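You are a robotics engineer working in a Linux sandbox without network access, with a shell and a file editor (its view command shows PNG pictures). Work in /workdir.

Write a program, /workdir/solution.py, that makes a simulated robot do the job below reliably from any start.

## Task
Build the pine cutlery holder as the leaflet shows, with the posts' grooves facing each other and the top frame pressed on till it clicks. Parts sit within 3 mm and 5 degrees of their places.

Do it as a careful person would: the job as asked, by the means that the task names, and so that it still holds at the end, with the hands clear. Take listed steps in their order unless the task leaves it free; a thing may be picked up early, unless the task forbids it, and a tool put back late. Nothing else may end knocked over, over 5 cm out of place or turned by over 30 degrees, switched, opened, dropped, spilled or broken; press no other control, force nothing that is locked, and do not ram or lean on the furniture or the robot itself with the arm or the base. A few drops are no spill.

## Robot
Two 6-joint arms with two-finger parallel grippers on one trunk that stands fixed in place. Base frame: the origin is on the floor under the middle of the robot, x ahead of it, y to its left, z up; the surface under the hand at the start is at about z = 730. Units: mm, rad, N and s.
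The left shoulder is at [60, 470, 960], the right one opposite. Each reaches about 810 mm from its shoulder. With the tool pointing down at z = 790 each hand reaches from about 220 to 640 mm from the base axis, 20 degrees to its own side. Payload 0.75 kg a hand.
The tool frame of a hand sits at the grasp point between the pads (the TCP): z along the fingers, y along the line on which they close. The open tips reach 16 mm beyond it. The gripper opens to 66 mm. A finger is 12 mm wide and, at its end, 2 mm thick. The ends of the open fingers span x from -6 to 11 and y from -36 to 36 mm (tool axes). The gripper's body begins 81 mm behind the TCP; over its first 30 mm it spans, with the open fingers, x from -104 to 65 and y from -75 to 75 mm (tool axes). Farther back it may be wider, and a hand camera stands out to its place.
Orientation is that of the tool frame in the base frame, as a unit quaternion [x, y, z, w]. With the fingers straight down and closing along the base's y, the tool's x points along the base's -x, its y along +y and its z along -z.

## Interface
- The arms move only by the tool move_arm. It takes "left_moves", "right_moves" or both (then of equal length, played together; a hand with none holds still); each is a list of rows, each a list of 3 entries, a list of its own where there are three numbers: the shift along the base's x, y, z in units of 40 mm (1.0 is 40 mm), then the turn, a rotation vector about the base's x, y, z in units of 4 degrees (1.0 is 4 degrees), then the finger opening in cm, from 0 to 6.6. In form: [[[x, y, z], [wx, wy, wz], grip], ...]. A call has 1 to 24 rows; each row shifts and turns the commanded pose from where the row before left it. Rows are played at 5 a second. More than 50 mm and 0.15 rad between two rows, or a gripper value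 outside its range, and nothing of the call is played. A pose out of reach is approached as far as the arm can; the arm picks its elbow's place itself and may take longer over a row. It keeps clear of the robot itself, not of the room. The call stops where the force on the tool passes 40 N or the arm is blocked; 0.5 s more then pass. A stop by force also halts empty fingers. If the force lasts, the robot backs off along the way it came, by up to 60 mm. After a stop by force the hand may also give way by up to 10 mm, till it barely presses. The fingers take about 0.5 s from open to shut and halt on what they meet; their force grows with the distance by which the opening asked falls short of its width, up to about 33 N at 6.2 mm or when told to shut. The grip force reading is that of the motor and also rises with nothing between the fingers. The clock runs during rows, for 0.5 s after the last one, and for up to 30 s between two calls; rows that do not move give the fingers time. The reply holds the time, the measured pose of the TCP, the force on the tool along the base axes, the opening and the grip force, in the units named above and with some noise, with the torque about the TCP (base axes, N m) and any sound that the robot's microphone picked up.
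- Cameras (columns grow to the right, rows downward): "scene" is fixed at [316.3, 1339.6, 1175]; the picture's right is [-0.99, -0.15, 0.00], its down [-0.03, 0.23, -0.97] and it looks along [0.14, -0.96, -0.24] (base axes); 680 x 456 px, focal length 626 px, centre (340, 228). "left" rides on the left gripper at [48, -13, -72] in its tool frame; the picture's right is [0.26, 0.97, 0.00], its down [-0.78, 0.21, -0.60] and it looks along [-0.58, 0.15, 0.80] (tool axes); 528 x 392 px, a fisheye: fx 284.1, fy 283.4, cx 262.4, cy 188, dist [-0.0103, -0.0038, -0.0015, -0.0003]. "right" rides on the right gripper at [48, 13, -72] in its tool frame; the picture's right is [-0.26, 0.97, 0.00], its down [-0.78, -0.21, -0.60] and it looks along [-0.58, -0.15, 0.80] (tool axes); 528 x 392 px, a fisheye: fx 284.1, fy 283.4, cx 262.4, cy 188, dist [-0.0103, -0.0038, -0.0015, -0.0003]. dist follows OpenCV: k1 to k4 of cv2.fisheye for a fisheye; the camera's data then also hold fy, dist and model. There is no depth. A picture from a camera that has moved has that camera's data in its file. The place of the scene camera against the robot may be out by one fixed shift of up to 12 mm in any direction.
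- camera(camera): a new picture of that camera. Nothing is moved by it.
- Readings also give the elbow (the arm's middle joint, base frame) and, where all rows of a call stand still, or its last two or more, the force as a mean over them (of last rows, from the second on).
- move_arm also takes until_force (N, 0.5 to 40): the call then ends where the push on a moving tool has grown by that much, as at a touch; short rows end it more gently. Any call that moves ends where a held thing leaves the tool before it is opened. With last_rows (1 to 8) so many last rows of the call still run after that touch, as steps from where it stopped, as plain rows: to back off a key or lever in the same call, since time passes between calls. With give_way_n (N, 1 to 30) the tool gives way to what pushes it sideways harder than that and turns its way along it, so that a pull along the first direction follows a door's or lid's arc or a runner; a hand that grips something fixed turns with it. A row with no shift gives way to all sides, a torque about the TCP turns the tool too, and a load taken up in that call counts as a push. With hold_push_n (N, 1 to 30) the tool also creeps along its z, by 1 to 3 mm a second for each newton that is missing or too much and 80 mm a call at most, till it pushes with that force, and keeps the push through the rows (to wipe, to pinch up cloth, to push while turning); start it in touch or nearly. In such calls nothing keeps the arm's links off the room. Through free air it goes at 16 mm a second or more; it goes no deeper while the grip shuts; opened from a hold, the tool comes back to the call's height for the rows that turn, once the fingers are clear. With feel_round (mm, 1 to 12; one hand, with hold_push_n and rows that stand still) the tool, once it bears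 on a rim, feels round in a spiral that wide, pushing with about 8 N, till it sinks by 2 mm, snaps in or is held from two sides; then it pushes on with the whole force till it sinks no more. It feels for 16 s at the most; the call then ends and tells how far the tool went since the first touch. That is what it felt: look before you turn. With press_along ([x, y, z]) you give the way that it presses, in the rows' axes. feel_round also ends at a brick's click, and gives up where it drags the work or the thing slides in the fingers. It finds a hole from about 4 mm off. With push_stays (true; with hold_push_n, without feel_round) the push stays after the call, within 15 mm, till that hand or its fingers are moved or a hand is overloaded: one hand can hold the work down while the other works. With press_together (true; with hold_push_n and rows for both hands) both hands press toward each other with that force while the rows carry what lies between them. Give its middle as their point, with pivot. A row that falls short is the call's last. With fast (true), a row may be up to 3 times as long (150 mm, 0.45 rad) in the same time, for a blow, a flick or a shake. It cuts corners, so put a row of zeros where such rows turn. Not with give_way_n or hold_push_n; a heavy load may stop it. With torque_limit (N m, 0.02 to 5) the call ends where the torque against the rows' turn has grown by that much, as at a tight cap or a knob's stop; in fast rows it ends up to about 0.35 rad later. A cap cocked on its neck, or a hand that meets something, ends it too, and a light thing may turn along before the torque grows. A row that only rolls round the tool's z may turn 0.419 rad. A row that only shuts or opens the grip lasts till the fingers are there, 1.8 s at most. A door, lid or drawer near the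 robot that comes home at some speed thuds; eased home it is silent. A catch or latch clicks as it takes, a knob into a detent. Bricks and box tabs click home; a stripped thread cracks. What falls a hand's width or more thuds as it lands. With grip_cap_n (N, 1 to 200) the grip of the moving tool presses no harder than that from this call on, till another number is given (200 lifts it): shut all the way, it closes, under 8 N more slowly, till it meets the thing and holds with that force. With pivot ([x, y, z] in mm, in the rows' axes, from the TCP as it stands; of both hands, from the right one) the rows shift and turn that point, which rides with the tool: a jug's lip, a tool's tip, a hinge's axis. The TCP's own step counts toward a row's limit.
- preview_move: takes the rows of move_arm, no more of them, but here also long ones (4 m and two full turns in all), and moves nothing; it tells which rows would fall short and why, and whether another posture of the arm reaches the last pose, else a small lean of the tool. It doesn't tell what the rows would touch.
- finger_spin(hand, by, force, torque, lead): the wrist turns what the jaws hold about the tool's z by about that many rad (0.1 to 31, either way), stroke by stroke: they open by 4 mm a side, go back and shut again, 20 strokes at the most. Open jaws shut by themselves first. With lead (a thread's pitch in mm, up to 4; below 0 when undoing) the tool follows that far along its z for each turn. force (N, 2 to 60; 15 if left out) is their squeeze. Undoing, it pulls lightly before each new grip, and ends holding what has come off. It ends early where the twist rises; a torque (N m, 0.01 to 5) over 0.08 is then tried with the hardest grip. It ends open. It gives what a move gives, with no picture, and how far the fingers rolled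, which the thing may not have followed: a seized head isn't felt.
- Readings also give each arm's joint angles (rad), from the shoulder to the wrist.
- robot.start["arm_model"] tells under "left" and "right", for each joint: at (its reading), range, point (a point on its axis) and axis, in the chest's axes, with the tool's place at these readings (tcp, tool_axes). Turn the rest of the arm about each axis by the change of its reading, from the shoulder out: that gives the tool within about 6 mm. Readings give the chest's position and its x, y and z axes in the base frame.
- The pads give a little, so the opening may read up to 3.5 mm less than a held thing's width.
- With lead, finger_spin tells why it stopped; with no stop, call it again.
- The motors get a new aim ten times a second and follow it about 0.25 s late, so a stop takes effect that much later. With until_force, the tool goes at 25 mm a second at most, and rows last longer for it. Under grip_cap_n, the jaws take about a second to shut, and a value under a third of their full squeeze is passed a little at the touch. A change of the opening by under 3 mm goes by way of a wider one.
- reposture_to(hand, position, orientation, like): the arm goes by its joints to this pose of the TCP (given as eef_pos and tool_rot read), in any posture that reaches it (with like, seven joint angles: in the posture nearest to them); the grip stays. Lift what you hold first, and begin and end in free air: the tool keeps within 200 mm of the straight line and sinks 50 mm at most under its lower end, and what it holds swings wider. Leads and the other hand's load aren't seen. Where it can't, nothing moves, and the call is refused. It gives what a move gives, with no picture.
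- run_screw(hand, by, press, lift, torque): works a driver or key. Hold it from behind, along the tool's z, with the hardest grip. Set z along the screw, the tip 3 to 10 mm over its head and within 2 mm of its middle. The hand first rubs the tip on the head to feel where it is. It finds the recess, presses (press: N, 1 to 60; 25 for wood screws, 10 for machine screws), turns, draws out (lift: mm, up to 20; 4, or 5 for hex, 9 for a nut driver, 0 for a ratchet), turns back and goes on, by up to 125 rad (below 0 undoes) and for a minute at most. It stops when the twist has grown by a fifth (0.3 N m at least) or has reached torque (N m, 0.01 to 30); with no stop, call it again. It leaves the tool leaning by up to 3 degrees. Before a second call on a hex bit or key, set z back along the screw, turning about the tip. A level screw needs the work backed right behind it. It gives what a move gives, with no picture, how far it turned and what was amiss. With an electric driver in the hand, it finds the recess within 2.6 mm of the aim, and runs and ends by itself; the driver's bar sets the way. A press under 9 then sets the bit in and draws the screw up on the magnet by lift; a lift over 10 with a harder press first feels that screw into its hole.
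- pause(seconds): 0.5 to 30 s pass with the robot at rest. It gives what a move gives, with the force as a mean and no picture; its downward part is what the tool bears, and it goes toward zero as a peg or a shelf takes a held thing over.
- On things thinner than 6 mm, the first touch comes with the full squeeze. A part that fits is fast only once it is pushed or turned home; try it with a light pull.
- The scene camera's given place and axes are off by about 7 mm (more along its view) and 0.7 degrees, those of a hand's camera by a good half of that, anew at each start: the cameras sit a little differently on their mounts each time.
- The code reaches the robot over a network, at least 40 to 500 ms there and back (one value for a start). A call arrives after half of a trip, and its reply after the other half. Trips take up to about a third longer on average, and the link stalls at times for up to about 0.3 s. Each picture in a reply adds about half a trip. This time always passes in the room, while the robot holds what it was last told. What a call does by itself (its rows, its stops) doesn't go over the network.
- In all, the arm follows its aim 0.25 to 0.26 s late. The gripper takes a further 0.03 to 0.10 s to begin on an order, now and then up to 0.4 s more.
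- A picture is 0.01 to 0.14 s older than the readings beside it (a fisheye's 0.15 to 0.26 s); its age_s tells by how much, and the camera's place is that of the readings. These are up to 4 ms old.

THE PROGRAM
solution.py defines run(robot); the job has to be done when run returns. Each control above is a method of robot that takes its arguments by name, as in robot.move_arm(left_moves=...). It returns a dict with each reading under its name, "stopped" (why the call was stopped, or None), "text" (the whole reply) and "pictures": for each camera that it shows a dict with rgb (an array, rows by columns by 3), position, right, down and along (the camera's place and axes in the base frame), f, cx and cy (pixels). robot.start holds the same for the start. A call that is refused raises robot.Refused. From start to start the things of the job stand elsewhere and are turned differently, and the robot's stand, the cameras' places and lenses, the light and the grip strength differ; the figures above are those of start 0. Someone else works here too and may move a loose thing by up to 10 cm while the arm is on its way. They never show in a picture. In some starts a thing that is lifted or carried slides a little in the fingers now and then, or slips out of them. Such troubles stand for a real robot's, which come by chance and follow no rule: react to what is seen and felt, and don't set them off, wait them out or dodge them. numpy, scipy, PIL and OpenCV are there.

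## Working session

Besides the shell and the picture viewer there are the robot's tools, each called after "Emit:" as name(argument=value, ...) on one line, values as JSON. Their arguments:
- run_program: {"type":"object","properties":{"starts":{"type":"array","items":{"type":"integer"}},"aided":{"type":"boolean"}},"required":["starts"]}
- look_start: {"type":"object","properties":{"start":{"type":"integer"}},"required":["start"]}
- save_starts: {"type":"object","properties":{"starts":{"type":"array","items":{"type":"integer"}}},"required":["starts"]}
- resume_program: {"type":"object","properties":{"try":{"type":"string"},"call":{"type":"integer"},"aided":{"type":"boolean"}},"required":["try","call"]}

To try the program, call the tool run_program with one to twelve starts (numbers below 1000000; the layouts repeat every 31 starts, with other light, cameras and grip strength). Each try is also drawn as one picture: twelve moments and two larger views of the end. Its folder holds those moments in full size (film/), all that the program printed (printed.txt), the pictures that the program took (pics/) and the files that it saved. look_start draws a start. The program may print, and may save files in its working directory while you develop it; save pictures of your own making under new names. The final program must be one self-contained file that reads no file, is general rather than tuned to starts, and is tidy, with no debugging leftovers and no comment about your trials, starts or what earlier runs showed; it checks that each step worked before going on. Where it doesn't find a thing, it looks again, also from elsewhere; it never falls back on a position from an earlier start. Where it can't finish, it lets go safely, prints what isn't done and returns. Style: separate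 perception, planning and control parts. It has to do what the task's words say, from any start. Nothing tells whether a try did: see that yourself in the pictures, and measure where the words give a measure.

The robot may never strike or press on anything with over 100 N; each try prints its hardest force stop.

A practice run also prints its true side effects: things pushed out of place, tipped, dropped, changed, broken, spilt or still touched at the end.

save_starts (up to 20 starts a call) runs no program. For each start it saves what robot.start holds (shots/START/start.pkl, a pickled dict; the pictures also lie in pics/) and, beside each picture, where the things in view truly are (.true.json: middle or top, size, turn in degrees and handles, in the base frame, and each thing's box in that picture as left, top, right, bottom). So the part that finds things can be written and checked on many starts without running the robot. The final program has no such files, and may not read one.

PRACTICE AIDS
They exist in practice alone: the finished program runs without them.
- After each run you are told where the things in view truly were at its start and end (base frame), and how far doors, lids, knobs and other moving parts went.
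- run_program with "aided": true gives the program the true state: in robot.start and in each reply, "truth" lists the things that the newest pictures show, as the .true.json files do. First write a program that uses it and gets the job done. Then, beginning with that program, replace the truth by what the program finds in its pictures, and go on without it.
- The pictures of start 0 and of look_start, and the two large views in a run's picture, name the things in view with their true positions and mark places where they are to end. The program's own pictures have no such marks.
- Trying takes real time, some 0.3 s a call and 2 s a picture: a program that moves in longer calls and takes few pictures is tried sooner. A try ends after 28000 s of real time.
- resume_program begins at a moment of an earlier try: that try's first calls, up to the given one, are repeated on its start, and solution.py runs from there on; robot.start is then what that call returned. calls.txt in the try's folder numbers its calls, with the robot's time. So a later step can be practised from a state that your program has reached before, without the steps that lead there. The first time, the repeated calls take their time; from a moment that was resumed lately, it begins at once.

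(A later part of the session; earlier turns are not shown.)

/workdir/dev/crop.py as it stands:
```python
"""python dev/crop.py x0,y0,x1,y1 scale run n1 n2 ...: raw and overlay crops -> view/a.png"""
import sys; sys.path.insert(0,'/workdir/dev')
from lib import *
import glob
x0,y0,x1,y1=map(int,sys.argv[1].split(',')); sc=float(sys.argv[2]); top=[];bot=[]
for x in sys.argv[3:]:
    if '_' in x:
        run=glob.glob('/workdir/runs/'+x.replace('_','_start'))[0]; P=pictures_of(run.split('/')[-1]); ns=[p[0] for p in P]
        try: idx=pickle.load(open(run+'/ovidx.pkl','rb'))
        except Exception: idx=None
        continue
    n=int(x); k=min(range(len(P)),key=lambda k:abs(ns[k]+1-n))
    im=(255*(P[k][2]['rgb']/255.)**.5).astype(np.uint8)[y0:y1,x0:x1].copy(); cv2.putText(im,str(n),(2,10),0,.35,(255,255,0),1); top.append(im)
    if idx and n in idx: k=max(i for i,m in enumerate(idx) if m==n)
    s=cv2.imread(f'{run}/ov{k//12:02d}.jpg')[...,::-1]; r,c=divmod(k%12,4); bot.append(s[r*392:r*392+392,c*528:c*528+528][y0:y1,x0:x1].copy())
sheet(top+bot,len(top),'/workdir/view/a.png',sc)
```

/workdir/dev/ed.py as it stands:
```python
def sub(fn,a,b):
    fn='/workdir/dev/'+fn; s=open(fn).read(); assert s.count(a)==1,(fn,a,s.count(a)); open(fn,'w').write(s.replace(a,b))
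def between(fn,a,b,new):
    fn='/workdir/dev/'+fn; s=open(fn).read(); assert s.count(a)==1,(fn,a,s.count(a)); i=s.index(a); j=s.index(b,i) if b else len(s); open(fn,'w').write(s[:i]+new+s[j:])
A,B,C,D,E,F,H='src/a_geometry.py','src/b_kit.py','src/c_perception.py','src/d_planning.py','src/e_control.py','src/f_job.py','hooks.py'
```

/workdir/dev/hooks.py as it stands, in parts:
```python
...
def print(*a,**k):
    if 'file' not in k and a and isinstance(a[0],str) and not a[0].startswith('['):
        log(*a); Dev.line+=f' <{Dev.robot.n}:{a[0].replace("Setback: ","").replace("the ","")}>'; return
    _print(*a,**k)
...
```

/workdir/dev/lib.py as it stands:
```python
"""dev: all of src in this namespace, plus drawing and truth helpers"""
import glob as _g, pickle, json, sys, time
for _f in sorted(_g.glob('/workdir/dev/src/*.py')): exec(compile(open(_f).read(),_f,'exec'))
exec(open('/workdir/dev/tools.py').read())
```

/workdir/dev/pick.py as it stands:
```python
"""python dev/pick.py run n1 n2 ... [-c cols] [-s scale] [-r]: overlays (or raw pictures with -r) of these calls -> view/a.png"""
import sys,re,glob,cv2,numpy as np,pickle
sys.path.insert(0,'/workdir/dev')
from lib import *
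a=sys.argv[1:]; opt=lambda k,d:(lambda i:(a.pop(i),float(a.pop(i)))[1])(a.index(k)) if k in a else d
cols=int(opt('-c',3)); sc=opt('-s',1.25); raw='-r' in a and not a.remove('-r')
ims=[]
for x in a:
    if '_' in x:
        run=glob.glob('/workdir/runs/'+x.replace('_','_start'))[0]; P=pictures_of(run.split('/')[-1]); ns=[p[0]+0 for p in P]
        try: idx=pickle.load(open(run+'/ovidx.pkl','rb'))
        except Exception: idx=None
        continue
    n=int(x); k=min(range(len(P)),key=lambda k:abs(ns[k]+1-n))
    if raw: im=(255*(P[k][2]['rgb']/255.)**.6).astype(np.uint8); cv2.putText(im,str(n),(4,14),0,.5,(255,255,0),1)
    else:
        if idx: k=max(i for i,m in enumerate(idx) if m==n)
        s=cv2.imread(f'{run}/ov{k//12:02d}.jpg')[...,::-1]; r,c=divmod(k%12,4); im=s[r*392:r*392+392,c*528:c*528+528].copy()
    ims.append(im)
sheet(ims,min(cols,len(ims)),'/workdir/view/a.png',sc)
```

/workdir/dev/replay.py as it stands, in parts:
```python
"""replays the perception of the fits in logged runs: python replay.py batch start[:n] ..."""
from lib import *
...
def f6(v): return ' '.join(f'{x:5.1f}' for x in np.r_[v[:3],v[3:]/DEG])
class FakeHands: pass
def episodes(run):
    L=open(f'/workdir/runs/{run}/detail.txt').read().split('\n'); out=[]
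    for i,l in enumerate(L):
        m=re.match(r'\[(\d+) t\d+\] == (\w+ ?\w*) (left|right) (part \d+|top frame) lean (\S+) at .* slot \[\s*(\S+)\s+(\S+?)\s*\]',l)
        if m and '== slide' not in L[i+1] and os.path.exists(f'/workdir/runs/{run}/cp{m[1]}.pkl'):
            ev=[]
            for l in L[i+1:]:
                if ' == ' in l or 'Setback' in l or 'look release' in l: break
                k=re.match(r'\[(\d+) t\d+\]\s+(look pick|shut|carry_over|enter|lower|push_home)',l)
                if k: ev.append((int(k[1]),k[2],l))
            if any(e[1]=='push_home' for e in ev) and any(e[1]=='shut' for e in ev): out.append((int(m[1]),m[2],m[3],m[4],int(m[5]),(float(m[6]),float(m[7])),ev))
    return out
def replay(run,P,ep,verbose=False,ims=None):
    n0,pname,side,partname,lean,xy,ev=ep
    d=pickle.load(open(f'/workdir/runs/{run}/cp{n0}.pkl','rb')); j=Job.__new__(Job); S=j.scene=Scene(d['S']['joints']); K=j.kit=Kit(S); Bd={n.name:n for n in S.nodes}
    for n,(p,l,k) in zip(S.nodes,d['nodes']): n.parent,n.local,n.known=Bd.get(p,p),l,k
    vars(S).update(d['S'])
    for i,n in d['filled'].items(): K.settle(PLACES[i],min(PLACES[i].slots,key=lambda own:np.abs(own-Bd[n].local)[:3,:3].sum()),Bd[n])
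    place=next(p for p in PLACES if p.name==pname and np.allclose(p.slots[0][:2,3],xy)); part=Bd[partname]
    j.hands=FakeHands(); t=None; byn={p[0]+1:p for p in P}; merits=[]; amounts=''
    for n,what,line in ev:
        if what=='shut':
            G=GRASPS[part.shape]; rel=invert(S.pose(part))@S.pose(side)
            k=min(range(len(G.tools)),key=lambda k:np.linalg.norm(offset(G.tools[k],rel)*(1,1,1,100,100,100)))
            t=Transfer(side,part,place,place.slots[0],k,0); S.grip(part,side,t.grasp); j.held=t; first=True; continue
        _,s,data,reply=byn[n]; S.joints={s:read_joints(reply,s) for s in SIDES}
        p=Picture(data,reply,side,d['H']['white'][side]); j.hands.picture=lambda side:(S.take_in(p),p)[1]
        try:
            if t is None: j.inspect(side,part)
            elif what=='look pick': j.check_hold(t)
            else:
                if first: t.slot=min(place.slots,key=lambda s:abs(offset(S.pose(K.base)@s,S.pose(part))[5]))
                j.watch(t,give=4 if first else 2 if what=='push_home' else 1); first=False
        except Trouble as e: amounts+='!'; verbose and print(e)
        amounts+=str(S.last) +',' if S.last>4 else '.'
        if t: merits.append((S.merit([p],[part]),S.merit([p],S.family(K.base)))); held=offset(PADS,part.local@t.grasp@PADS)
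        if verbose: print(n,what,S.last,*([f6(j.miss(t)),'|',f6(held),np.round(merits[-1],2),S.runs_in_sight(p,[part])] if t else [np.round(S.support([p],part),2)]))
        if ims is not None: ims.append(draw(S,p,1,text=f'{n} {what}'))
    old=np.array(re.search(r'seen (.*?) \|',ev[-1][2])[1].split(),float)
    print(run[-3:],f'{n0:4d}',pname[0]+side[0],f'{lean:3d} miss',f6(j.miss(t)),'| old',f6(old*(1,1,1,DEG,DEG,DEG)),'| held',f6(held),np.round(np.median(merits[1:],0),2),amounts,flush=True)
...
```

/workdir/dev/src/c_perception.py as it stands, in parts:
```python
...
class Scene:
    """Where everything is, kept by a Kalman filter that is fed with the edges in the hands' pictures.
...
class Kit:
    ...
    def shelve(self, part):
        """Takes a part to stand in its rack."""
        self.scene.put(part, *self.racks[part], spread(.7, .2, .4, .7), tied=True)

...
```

Emit:
run_program(starts=[155,156])

```text
start 155: the program ran to its end; ended at 803 s after 551 calls; force stops 0; side effects: none; picture: runs/025_start155/film.png
truly, at the start (base frame, mm): pine base middle [480.0, 100.0, 740.0], turned 98.0 degrees; corner post middle [395.0, 462.0, 793.0], turned 0.0 degrees; corner post middle [394.0, 396.0, 793.0], turned -90.0 degrees; corner post middle [394.0, 330.0, 793.0], turned 180.0 degrees; corner post middle [393.0, 264.0, 793.0], turned 0.0 degrees; wide panel middle [477.0, 362.0, 782.0], turned 90.0 degrees; wide panel middle [562.0, 361.0, 782.0], turned 90.0 degrees; narrow panel middle [370.0, -128.0, 782.0], turned -86.0 degrees; narrow panel middle [455.0, -122.0, 782.0], turned -86.0 degrees; narrow panel middle [539.0, -117.0, 782.0], turned -86.0 degrees; top frame middle [369.0, -272.0, 752.0], turned -107.0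 degrees; panel board middle [459.0, -197.0, 743.0], turned -86.0 degrees; post board middle [479.0, 362.0, 743.0], turned -90.0 degrees; cup middle [714.0, -67.0, 767.0], turned -86.0 degrees
truly, at the end (base frame, mm): pine base middle [408.0, 19.0, 740.0], turned -172.0 degrees; corner post middle [352.0, -27.0, 791.0], turned 8.0 degrees; corner post middle [341.0, 46.0, 791.0], turned -82.0 degrees; corner post middle [464.0, 64.0, 791.0], turned -172.0 degrees; corner post middle [474.0, -10.0, 791.0], turned 98.0 degrees; wide panel middle [403.0, 52.0, 794.0], turned -172.0 degrees; wide panel middle [412.0, -16.0, 794.0], turned 8.0 degrees; narrow panel middle [347.0, 10.0, 794.0], turned -82.0 degrees; narrow panel middle [469.0, 27.0, 794.0], turned -82.0 degrees; narrow panel middle [408.0, 19.0, 794.0], turned -82.0 degrees; top frame middle [408.0, 19.0, 852.0], turned -172.0 degrees; post board middle [479.0, 362.0, 743.0], turned -90.0 degrees
truly, parts that move: kettle lid turns from 0 (shut) to 82 (open) degrees: -0 at the start, -0 to -0 on the way, -0 at the end
[551 t802]  Pl10 cl5:9b1 cl10:3 cl0:6 cl0:2 wl0:6 wl0:3 [Sl0w] er5:4 [Sl0w] er5:4 dr-15:7 !snap tr15:1 | cpu 101s

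start 156: the program ran to its end; ended at 1522 s after 837 calls; force stops 0; side effects: ch short2 is still touched; picture: runs/025_start156/film.png
truly, at the start (base frame, mm): pine base middle [470.0, -154.0, 740.0], turned 118.0 degrees; corner post middle [376.0, 247.0, 793.0], turned 0.0 degrees; corner post middle [376.0, 181.0, 793.0], turned -90.0 degrees; corner post middle [377.0, 115.0, 793.0], turned -180.0 degrees; corner post middle [377.0, 49.0, 793.0], turned 0.0 degrees; wide panel middle [459.0, 148.0, 782.0], turned 90.0 degrees; wide panel middle [544.0, 148.0, 782.0], turned 90.0 degrees; narrow panel middle [366.0, -357.0, 782.0], turned -93.0 degrees; narrow panel middle [451.0, -361.0, 782.0], turned -93.0 degrees; narrow panel middle [536.0, -365.0, 782.0], turned -93.0 degrees; top frame middle [360.0, -480.0, 752.0], turned -94.0 degrees; panel board middle [447.0, -436.0, 743.0], turned -93.0 degrees; post board middle [462.0, 148.0, 743.0], turned -90.0 degrees; cup middle [714.0, -267.0, 767.0], turned -86.0 degrees; saucer middle [713.0, -250.0, 741.0], turned -90.0 degrees; kettle lid middle [840.0, -455.0, 924.0], turned to -0.0 degrees (shut 0.0, open 82.0)
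truly, at the end (base frame, mm): pine base middle [364.0, -89.0, 740.0], turned -91.0 degrees; corner post middle [399.0, -152.0, 791.0], turned 89.0 degrees; corner post middle [325.0, -150.0, 791.0], turned -1.0 degrees; corner post middle [328.0, -26.0, 791.0], turned -91.0 degrees; corner post middle [402.0, -28.0, 791.0], turned 179.0 degrees; wide panel middle [329.0, -89.0, 794.0], turned -91.0 degrees; wide panel middle [398.0, -90.0, 794.0], turned 89.0 degrees; narrow panel middle [362.0, -151.0, 794.0], turned 179.0 degrees; narrow panel middle [365.0, -27.0, 794.0], turned 179.0 degrees; narrow panel middle [275.0, -481.0, 1034.0], turned -179.0 degrees; top frame middle [360.0, -480.0, 752.0], turned -94.0 degrees; panel board middle [447.0, -436.0, 743.0], turned -93.0 degrees
truly, parts that move: kettle lid turns from 0 (shut) to 82 (open) degrees: -0 at the start, -0 to -0 on the way, -0 at the end
[837 t1522]  Pr10 Pr0 cl10:3 cl20:3 cr15:5 [Sr0c] cl10:3 wl25:21 [Sr0w] wl10:8b1 er0:1 er-5:3 <603:divider is not in fingers as it should be.> <624:base is not where it should be.> <647:divider is not in fingers as it should be.> <664:divider is not in fingers as it should be.> <681:divider is not in fingers as it should be.> <696:divider is not in fingers as it should be.> <712:divider is not in fingers as it should be.> <729:divider is not in fingers as it should be.> <745:divider is not in fingers as it should be.> <762:divider is not in fingers as it should be.> <779:divider is not in fingers as it should be.> <796:base is not where it should be.> <815:divider is not in fingers as it should be.> <835:divider is not in fingers as it should be.> | cpu 176s
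```

```bash
cd /workdir; grep -n -A26 "== divider" runs/025_start156/detail.txt | cut -c1-220 | head -50; grep "proud" runs/025_start15*/detail.txt | cut -c1-200
```

```text
278:[513 t807] == divider right part 9 lean -5 at [-1.  0. 77.] slot [0. 0.] cost 0.1
279-[516 t815] look pick ov16 True part 9:45/0.90/0.97 panel board:31/1.00/0.94 p0
280-[518 t818] look pick ov16 True part 9:45/0.90/0.93 panel board:15/1.00/0.98 p0
281-[519 t820] shut 4.9 31.6
282-[521 t822] look pick held 0.20 -0.19 -0.25 -0.07 0.16 0.07 part 9:40/0.94/1.00 p4
283-[524 t829]   carry_over  h 113.8 seen 0.78 1.50 113.60 0.42 0.29 -0.59 | read 1.2 1.9 113.5 | held 0.23 -0.23 -0.16 -0.04 0.16 0.14 | F [-5. -7. -3.] 0.98 0.79 b5,p0
284-[526 t832]   carry_over  h 95.0 seen -0.63 -2.45 94.83 -0.14 0.32 -0.36 | read -0.7 -2.3 94.7 | held 0.20 -0.25 -0.10 -0.02 0.14 0.15 | F [2. 2. 2.] 0.93 0.79 b1,p0
285-[527 t835]   dab -0.96 -0.55 93.45 -0.28 0.23 0.07
286-[528 t835]   enter  h 93.7 seen -0.71 -0.18 93.58 -0.25 0.22 -0.09 | read -1.0 -0.6 93.4 | held 0.21 -0.26 -0.06 0.00 0.15 0.18 | F [2. 2. 3.] 0.98 0.79 b1,p0
287-[530 t837]   lower dz -9.0 h 84.5 seen -0.35 0.19 84.34 -0.23 0.32 -0.24 | read -0.4 0.1 84.2 | held 0.21 -0.27 -0.03 0.02 0.12 0.21 | F [1. 0. 3.] 0.98 0.79 b1,p0
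288-[532 t839]   lower dz -4.5 h 80.0 seen -0.49 -0.10 79.78 -0.16 0.39 -0.78 | read -0.4 0.1 79.5 | held 0.21 -0.28 -0.03 0.03 0.09 0.22 | F [2. 1. 2.] 0.96 0.83 b1,p0
289-[533 t843]   dab -1.39 0.41 93.50 -0.22 0.05 -0.21
290-[535 t844]   lower dz -9.0 h 84.5 seen -1.10 -0.03 84.45 -0.17 0.06 -0.38 | read -1.0 0.4 84.5 | held 0.23 -0.27 -0.03 0.02 0.10 0.22 | F [1. 0. 3.] 0.98 0.79 b1,p0
291-[537 t846]   lower dz -4.5 h 79.9 seen -0.52 -0.05 79.88 -0.16 0.05 -0.75 | read -0.8 0.3 79.9 | held 0.22 -0.28 -0.02 0.03 0.12 0.23 | F [1. 2. 3.] 0.96 0.83 b1,p0
292-[538 t849]   dab 0.09 -0.13 93.23 -0.10 0.27 0.15
293-[540 t851]   lower dz -9.0 h 84.6 seen -0.41 -0.40 84.40 -0.13 0.41 0.14 | read -0.2 -0.4 84.3 | held 0.23 -0.28 -0.02 0.01 0.10 0.23 | F [1. 0. 3.] 0.98 0.82 b1,p0
294-[542 t853]   lower dz -4.6 h 79.3 seen -0.25 -0.01 79.07 -0.11 0.39 -0.80 | read -0.2 -0.7 79.3 | held 0.22 -0.29 -0.01 0.02 0.04 0.23 | F [0. 2. 2.] 0.96 0.85 b1,p0
295-[543 t856]   dab 0.14 -0.50 93.10 -0.41 0.29 0.20
296-[545 t858]   lower dz -9.0 h 85.5 seen 0.13 -0.74 85.29 -0.38 0.32 0.74 | read 0.3 -0.3 85.3 | held 0.21 -0.30 0.03 0.03 0.07 0.24 | F [2. 2. 6.] 0.99 0.82 b1,p0
297-[546 t861]   dab -0.94 1.13 92.45 -0.03 0.19 0.48
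298-[547 t864]   dab 0.87 -1.36 92.69 -0.23 0.17 0.01
299-[548 t866]   dab -0.72 1.02 92.64 -0.11 0.40 -0.11
300-[550 t868]   lower dz -9.0 h 93.4 seen 8.76 -0.40 92.75 -0.49 1.25 -0.22 | read -2.3 -0.7 89.0 | held 12.23 -0.37 -2.94 0.15 -0.49 0.23 | F [3. 1. 9.] 0.71 0.82 b1,p0,p10,p35
301-[550 t868]    blocked [-0.72  1.02 -0.  ]
302-[551 t871]   dab 0.18 -1.20 98.48 -0.23 0.12 0.04
303-[552 t871]   enter  h 89.4 seen 2.09 -1.20 89.31 -0.04 -0.25 0.68 | read 0.2 -1.2 98.5 | held 12.22 -0.44 6.13 0.32 0.02 0.14 | F [4. 2. 8.] 0.91 0.82 b1,p0,p10,p35
304-[553 t875]   dab 0.79 0.58 89.09 0.10 -0.25 0.23
--
344:[616 t984] == divider right part 9 lean -5 at [-1.  0. 77.] slot [0. 0.] cost 0.1
345-[618 t991]   carry_over  h 116.1 seen 1.34 -1.62 115.72 -0.67 -0.64 0.02 | read -0.4 -1.5 116.5 | held 22.23 0.52 5.59 -0.35 6.27 0.49 | F [1. 1. 1.] 0.60 0.81 b5,p0,p10,p35
346-[620 t994]   carry_over  h 99.8 seen -2.72 -1.75 99.70 -0.57 0.16 -1.09 | read -3.3 -2.1 100.1 | held 22.37 0.35 5.52 -0.25 6.66 0.57 | F [2. 2. 9.] 0.38 0.64 b1,b10,b25,p0,p10,p35
347-[621 t998]   dab -1.03 -0.97 96.82 -0.19 0.61 0.26
348-[622 t998]   enter  h 95.9 seen 2.40 -1.11 94.96 -0.21 1.73 0.34 | read -1.0 -1.0 96.8 | held 22.96 0.42 5.50 -0.27 6.61 0.57 | F [ 2.  1. 13.] 0.52 0.63 b1,b10,b25,p0,p10,p35
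349-[624 t1001]   lower dz -9.0 h 79.8 seen 11.13 0.10 78.75 0.16 1.91 1.17 | read 3.0 -0.0 82.4 | held 22.11 0.34 6.02 -0.12 5.90 0.56 | F [2. 1. 6.] 0.49 0.34 b1,b10,b25,p0,p10,p35
350-[624 t1001] Setback: the base is not where it should be.
351-[630 t1016] locate post board True 455.45 152.21 730.22 0.06 0.02 -88.99 post board:86/0.97/1.00
352-[633 t1024] locate panel board True 449.98 -430.79 729.44 0.01 -0.02 -92.06 panel board:57/0.98/0.93
353-[635 t1027] locate top frame True 363.48 -476.58 736.35 -0.87 0.56 86.18 top frame:96/0.92/0.72
354-[637 t1033] locate base True 362.53 -83.33 729.29 0.04 -0.06 89.59 base:62/0.90/0.99
355:[637 t1033] == divider right part 9 lean -5 at [-1.  0. 77.] slot [0. 0.] cost 0.1
356-[639 t1039]   carry_over  h 116.4 seen 1.18 -2.41 116.15 -0.15 -0.40 0.11 | read -0.9 0.1 115.7 | held 22.70 0.56 5.99 -0.32 6.55 0.53 | F [3. 4. 2.] 0.46 0.82 b5,p0,p10,p35
357-[641 t1043]   carry_over  h 100.7 seen 1.95 -0.98 100.31 -0.32 -0.79 -0.85 | read -1.2 -1.0 99.7 | held 24.28 0.55 5.14 -0.34 7.83 0.53 | F [-1. -2.  4.] 0.38 0.62 b1,b10,b25,p0,p10,p35
358-[642 t1047]   dab 1.06 0.99 90.75 0.07 -0.21 0.10
359-[643 t1047]   enter  h 92.0 seen -1.92 0.98 91.40 0.27 -1.13 0.49 | read 1.1 1.0 90.8 | held 24.65 0.41 4.75 -0.31 7.62 0.52 | F [1. 1. 3.] 0.38 0.77 b1,b10,p0,p10,p35
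360-[644 t1051]   dab -0.01 -1.25 92.07 0.46 -0.14 0.24
361-[645 t1053]   dab -0.65 0.67 91.98 0.58 -0.03 0.34
362-[647 t1055]   lower dz -9.0 h 86.4 seen -5.27 -0.11 85.99 -0.07 -0.81 1.02 | read -3.3 -0.3 85.2 | held 24.67 0.37 4.77 -0.35 7.62 0.56 | F [2. 0. 3.] 0.32 0.76 b1,b10,p0,p10,p35
363-[647 t1055] Setback: the divider is not in the fingers as it should be.
364-[653 t1070] locate post board True 455.59 154.43 730.22 0.06 0.02 -88.83 post board:86/0.97/1.00
365-[656 t1077] locate panel board True 435.47 -428.74 729.56 -0.01 0.00 -93.44 panel board:57/0.98/0.86
runs/025_start155/detail.txt:[86 t136] look release ov2 True part 4:102/0.82/0.77 base:47/0.82/0.99 b0 proud -0.1
runs/025_start155/detail.txt:[125 t188] look release ov3 True part 3:141/0.70/0.82 base:25/0.80/0.88 b0 proud -0.1
runs/025_start155/detail.txt:[164 t245] look release ov5 True part 2:92/0.98/0.78 base:79/0.92/0.94 b0 proud -0.1
runs/025_start155/detail.txt:[197 t290] look release ov6 True part 1:70/0.99/0.89 base:75/0.88/0.98 b0 proud -0.0
runs/025_start155/detail.txt:[249 t360] look release ov8 True part 5:107/0.84/0.89 base:47/0.77/0.94 b0 proud -0.1
runs/025_start155/detail.txt:[301 t429] look release ov9 True part 6:69/0.82/0.96 base:55/0.83/0.96 b0 proud 0.0
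runs/025_start155/detail.txt:[318 t452] look release ov10 True part 5:110/0.72/0.85 base:30/0.76/0.41 b0 proud 0.2
runs/025_start155/detail.txt:[371 t528] look release ov12 True part 8:32/0.93/0.94 base:18/0.75/0.69 b0 proud 0.2
runs/025_start155/detail.txt:[397 t576] look release ov12 True part 5:110/0.81/0.86 base:37/0.74/0.99 b0 proud 0.1
runs/025_start155/detail.txt:[450 t650] look release ov14 True part 7:32/0.85/0.99 base:62/0.85/0.87 b0 proud 0.2
runs/025_start155/detail.txt:[514 t740] look release ov16 True part 9:37/0.92/1.00 base:0/0.00/0.43 b0 proud 0.5
runs/025_start155/detail.txt:[549 t794] look release ov18 True top frame:184/0.75/0.99 base:0/0.00/0.22 b0 proud 0.6
runs/025_start156/detail.txt:[81 t154] look release ov2 True part 1:66/0.98/0.64 base:103/0.93/0.99 b0 proud 0.1
runs/025_start156/detail.txt:[118 t206] look release ov3 True part 2:93/0.99/0.67 base:56/0.82/0.92 b0 proud 0.0
runs/025_start156/detail.txt:[163 t275] look release ov4 True part 4:61/0.95/0.93 base:88/0.90/0.98 b0 proud -0.1
runs/025_start156/detail.txt:[187 t321] look release ov5 True part 4:62/0.97/0.71 base:102/0.93/0.98 b0 proud -0.1
runs/025_start156/detail.txt:[231 t389] look release ov6 True part 3:67/0.94/0.82 base:77/0.92/0.98 b0 proud 0.2
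runs/025_start156/detail.txt:[328 t531] look release ov9 True part 6:98/0.76/0.83 base:32/0.91/0.97 b0 proud 0.1
runs/025_start156/detail.txt:[353 t571] look release ov10 True part 6:104/0.84/0.91 base:29/0.76/1.00 b0 proud -0.2
runs/025_start156/detail.txt:[420 t672] look release ov12 True part 5:65/0.79/0.97 base:39/0.86/0.99 b0 proud 0.1
runs/025_start156/detail.txt:[466 t739] look release ov14 True part 8:33/0.91/0.90 base:82/0.76/0.87 b0 proud 0.1
runs/025_start156/detail.txt:[513 t807] look release ov16 True part 7:34/0.68/0.91 base:30/0.83/0.84 b0 proud -0.0
```

```bash
cd /workdir; sed -n 304,343p runs/025_start156/detail.txt | cut -c1-200; python dev/pick.py 025_156 545 550 552 618 620 624 -c 3 -s 1.25
```

```text
[553 t875]   dab 0.79 0.58 89.09 0.10 -0.25 0.23
[555 t876]   lower dz -9.0 h 83.9 seen 2.21 -0.09 83.68 -0.20 -0.44 -0.44 | read -0.1 -1.2 85.1 | held 13.10 -0.50 7.44 0.57 0.63 0.38 | F [ 2.  2. 10.] 0.82 0.67 b1,b10,b25,p0,p10
[556 t880]   dab 2.16 1.98 88.13 0.23 -0.79 -0.25
[557 t883]   dab 1.00 0.11 89.60 0.46 -0.46 0.01
[559 t884]   lower dz -9.0 h 84.8 seen 1.83 -1.15 84.35 0.11 -0.79 -0.04 | read 0.7 -0.5 83.7 | held 14.02 -0.42 7.51 0.34 1.12 0.39 | F [ 0. -2.  6.] 0.83 0.79 b1,p0,p10
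[560 t888]   dab 0.65 0.57 91.64 0.33 -0.35 0.13
[562 t889]   lower dz -9.0 h 84.9 seen 1.73 -0.29 84.49 0.04 -0.71 0.26 | read 0.5 0.2 84.1 | held 14.88 -0.34 7.49 0.18 1.63 0.37 | F [2. 1. 6.] 0.73 0.79 b1,p0,p10
[563 t893]   dab 1.13 -0.01 92.01 0.04 -0.26 0.42
[565 t894]   lower dz -9.0 h 84.5 seen 1.79 -0.16 84.22 -0.07 -0.48 0.23 | read 0.9 0.2 84.2 | held 15.31 -0.31 7.47 0.07 1.95 0.38 | F [2. 0. 5.] 0.73 0.79 b1,p0,p10
[566 t898]   dab 0.79 -0.28 92.87 -0.08 -0.60 0.18
[568 t899]   lower dz -9.0 h 84.9 seen 1.71 -0.17 84.46 -0.13 -0.81 0.30 | read 0.6 -0.2 84.3 | held 15.85 -0.31 7.44 0.00 2.29 0.38 | F [2. 2. 6.] 0.73 0.79 b1,p0,p10
[570 t901]   lower dz -4.9 h 84.4 seen 2.44 -1.11 83.89 -0.21 -1.01 -0.05 | read 0.2 -1.6 84.3 | held 16.81 -0.33 7.46 0.20 2.88 0.41 | F [1. 1. 8.] 0.67 0.79 b1,p0,p10,p35
[572 t903]   lower dz -4.4 h 81.0 seen 2.46 -1.46 80.59 -0.21 -0.75 -0.89 | read 2.7 -1.8 80.7 | held 16.62 -0.32 7.38 0.34 2.75 0.42 | F [ 2.  2. 10.] 0.58 0.66 b1,b10,b25,p0,p10,p35
[573 t907]   dab 2.99 0.79 92.12 0.22 -0.76 -0.22
[574 t910]   dab -0.68 2.01 92.32 0.33 -0.30 0.02
[575 t912]   dab -0.78 -0.04 92.01 0.22 -0.19 0.01
[577 t914]   lower dz -9.0 h 83.3 seen 1.93 -0.38 82.62 0.08 -1.30 0.07 | read -0.6 -0.1 83.2 | held 18.64 -0.15 8.50 0.18 3.92 0.43 | F [2. 1. 3.] 0.57 0.80 b1,p0,p10,p35
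[578 t917]   dab 1.06 -1.16 92.33 0.11 -0.19 0.12
[580 t919]   lower dz -9.0 h 82.8 seen 1.60 -0.76 82.69 0.11 -0.14 0.23 | read 1.8 -0.9 82.8 | held 18.71 -0.07 8.53 0.13 3.86 0.50 | F [1. 1. 2.] 0.60 0.78 b1,p0,p10,p35
[581 t922]   dab -0.69 0.22 92.49 0.11 0.08 0.07
[583 t924]   lower dz -9.0 h 83.1 seen 1.80 -0.05 82.60 0.12 -0.87 0.01 | read -0.4 0.2 82.4 | held 19.91 0.04 8.36 0.12 4.70 0.46 | F [0. 0. 3.] 0.56 0.82 b1,p0,p10,p35
[584 t927]   dab 1.52 -0.18 92.06 0.03 -0.09 -0.06
[586 t928]   lower dz -9.0 h 83.7 seen 1.75 -0.68 83.56 0.04 -0.20 -0.13 | read 1.3 -0.7 83.4 | held 19.98 0.06 8.36 0.13 4.81 0.54 | F [1. 1. 3.] 0.58 0.80 b1,p0,p10,p35
[588 t930]   lower dz -3.7 h 81.7 seen 2.02 -0.64 81.53 -0.00 -0.26 -0.20 | read 1.3 -0.6 81.4 | held 20.28 0.07 8.31 0.18 5.00 0.59 | F [4. 2. 6.] 0.57 0.80 b1,p0,p10,p35
[589 t934]   dab 0.51 0.37 92.58 0.32 -0.50 0.13
[591 t935]   lower dz -9.0 h 84.0 seen 1.70 0.63 83.58 0.33 -0.82 0.20 | read 1.1 0.7 83.3 | held 20.99 0.10 8.26 0.21 5.36 0.59 | F [1. 1. 3.] 0.51 0.80 b1,p0,p10,p35
[593 t937]   lower dz -4.0 h 85.2 seen 2.50 -0.29 84.62 0.14 -1.04 0.26 | read 0.1 -0.1 82.2 | held 21.78 0.18 5.65 0.11 5.94 0.54 | F [4. 3. 8.] 0.51 0.81 b1,p0,p10,p35
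[593 t937]    blocked [1.7  0.63 0.  ]
[594 t941]   dab 0.21 0.31 94.95 0.05 -0.03 0.19
[595 t941]   enter  h 95.7 seen 1.72 0.32 95.31 0.05 -0.81 0.36 | read 0.2 0.3 94.9 | held 22.82 0.15 5.50 0.13 6.70 0.59 | F [2. 0. 2.] 0.54 0.80 b1,p0,p10,p35
[597 t943]   lower dz -9.0 h 87.3 seen 1.84 0.10 86.91 -0.09 -0.76 0.29 | read 1.6 0.1 86.8 | held 22.94 0.15 5.41 0.07 6.71 0.59 | F [2. 0. 3.] 0.50 0.81 b1,p0,p10,p35
[598 t946]   dab 1.28 0.09 94.27 0.03 -0.32 -0.01
[600 t948]   lower dz -9.0 h 90.0 seen -1.87 -1.31 89.59 -0.10 0.79 -0.38 | read -1.7 -1.4 90.0 | held 22.54 0.05 5.38 0.21 6.22 0.61 | F [ 4.  2. 10.] 0.45 0.76 b1,p0,p10,p35
[601 t951]   dab 2.61 0.78 94.18 0.44 -0.26 -0.10
[603 t952]   lower dz -9.0 h 89.6 seen -1.28 -0.17 88.89 0.24 1.36 0.17 | read -0.2 -0.4 89.4 | held 22.11 -0.02 5.44 0.31 5.28 0.58 | F [ 5.  4. 11.] 0.29 0.78 b1,p0,p10,p35
[603 t952] Setback: the divider is not in the fingers as it should be.
[609 t967] locate post board True 458.89 149.98 730.19 0.06 0.02 -89.18 post board:86/0.94/1.00
[612 t975] locate panel board True 447.67 -433.49 729.51 0.00 -0.01 -92.66 panel board:57/0.99/0.92
[614 t978] locate top frame True 360.93 -477.25 738.62 -0.67 1.51 85.23 top frame:117/0.85/0.74
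[616 t984] locate base True 363.31 -90.38 729.35 -0.03 -0.01 88.61 base:63/0.89/0.99
```

View /workdir/view/a.png

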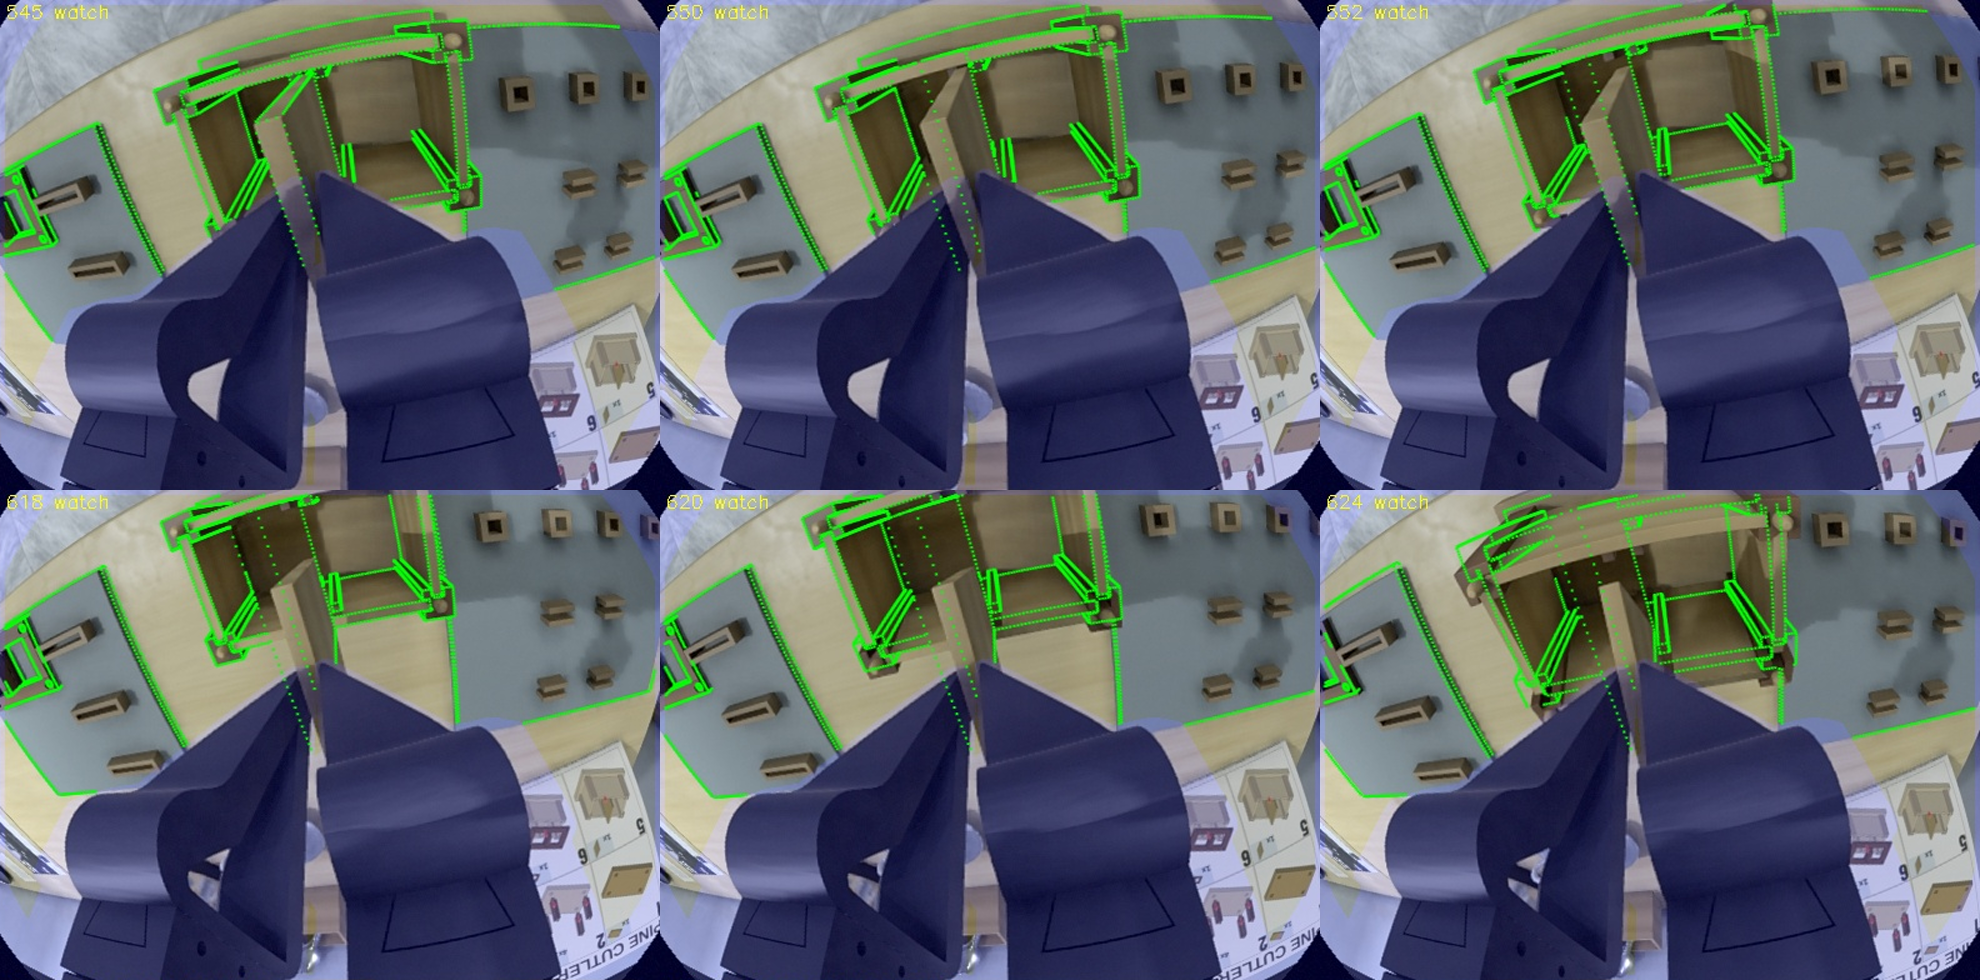

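```bash
cd /workdir/dev; python - <<'EOF'
from ed import *
R='replay.py'
sub(R,"if any(e[1]=='push_home' for e in ev) and any(e[1]=='shut' for e in ev)","if any(e[1]=='carry_over' for e in ev) and any(e[1]=='shut' for e in ev)")
sub(R,"class FakeHands: pass","""class FakeHands: pass
AM=[]; _lm=Scene.let_move
def lm(S,b,a): AM.append(f'{b.name[0]}{a:.0f}'); _lm(S,b,a)
Scene.let_move=lm""")
sub(R,"        amounts+=str(S.last) +',' if S.last>4 else '.'\n","        last=','.join(AM); amounts+=str(len(AM)); AM.clear()\n")
sub(R,"print(n,what,S.last,","print(n,what,last,")
sub(R,"    for i,n in d['filled'].items()","    for b in K.racks:\n        if b.parent in K.boards: K.shelve(b)\n    for i,n in d['filled'].items()")
sub(R,"        _,s,data,reply=byn[n];","        if n>STOP: break\n        _,s,data,reply=byn[n];")
sub(R,"def replay(run,P,ep,","STOP=int(os.environ.get('STOP',1e9))\ndef replay(run,P,ep,")
sub(R,"    old=np.array(","    replay.state=j,t,p\n    old=np.array(")
EOF
STOP=552 python replay.py 025 156:513; python crop.py 160,20,360,240 3 025_156 545 550
```

```text
516 look pick p0 [45.    0.9   0.97]
518 look pick p0 [45.    0.9   0.93]
521 look pick p4 -178.4 271.6  10.7  -0.4  -0.1  88.1 |   0.2  -0.2  -0.2  -0.1   0.2   0.1 [0.94 0.68] 40
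524 carry_over b5,p0   0.8   1.6 113.8   0.3   0.2  -0.8 |   0.2  -0.2  -0.1  -0.0   0.2   0.1 [0.98 0.79] 40
526 carry_over b1,p0  -0.5  -2.4  94.9  -0.2   0.3  -0.5 |   0.2  -0.3  -0.1  -0.0   0.1   0.1 [0.93 0.79] 40
528 enter b1,p0  -0.7  -0.1  93.5  -0.3   0.2  -0.2 |   0.2  -0.3  -0.0   0.0   0.1   0.2 [0.98 0.79] 40
530 lower b1,p0  -0.4   0.2  84.2  -0.3   0.2  -0.3 |   0.2  -0.3   0.0   0.0   0.1   0.2 [0.98 0.79] 40
532 lower b1,p0  -0.5  -0.0  79.5  -0.2   0.3  -0.8 |   0.2  -0.3   0.0   0.0   0.1   0.2 [0.96 0.82] 40
535 lower b1,p0  -1.1  -0.0  84.2  -0.2  -0.1  -0.4 |   0.2  -0.3   0.0   0.0   0.1   0.2 [0.98 0.79] 40
537 lower b1,p0  -0.6  -0.0  79.7  -0.2  -0.0  -0.8 |   0.2  -0.3   0.0   0.0   0.1   0.2 [0.96 0.83] 40
540 lower b1,p0  -0.4  -0.4  84.3  -0.1   0.4   0.1 |   0.2  -0.3   0.0   0.0   0.1   0.2 [0.98 0.83] 40
542 lower b1,p0  -0.3  -0.0  79.0  -0.1   0.3  -0.9 |   0.2  -0.3   0.0   0.0   0.0   0.2 [0.96 0.85] 40
545 lower b1,p0   0.1  -0.7  85.2  -0.4   0.3   0.7 |   0.2  -0.3   0.0   0.0   0.1   0.2 [0.99 0.82] 40
550 lower b1,p0,p10,p35   8.7  -0.4  92.7  -0.5   1.2  -0.2 |  12.2  -0.4  -2.9   0.2  -0.5   0.2 [0.71 0.81] 36
552 enter b1,p0,p10,p35   2.1  -1.2  89.3  -0.0  -0.3   0.7 |  12.2  -0.4   6.1   0.3   0.0   0.1 [0.91 0.82] 36
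156  513 dr  -5 miss   2.1  -1.2  89.3  -0.0  -0.3   0.7 | old  -1.3  -0.2  88.9   0.2   1.4   0.2 | held  12.2  -0.4   6.1   0.3   0.0   0.1 [0.97 0.81] 111222222222244
```

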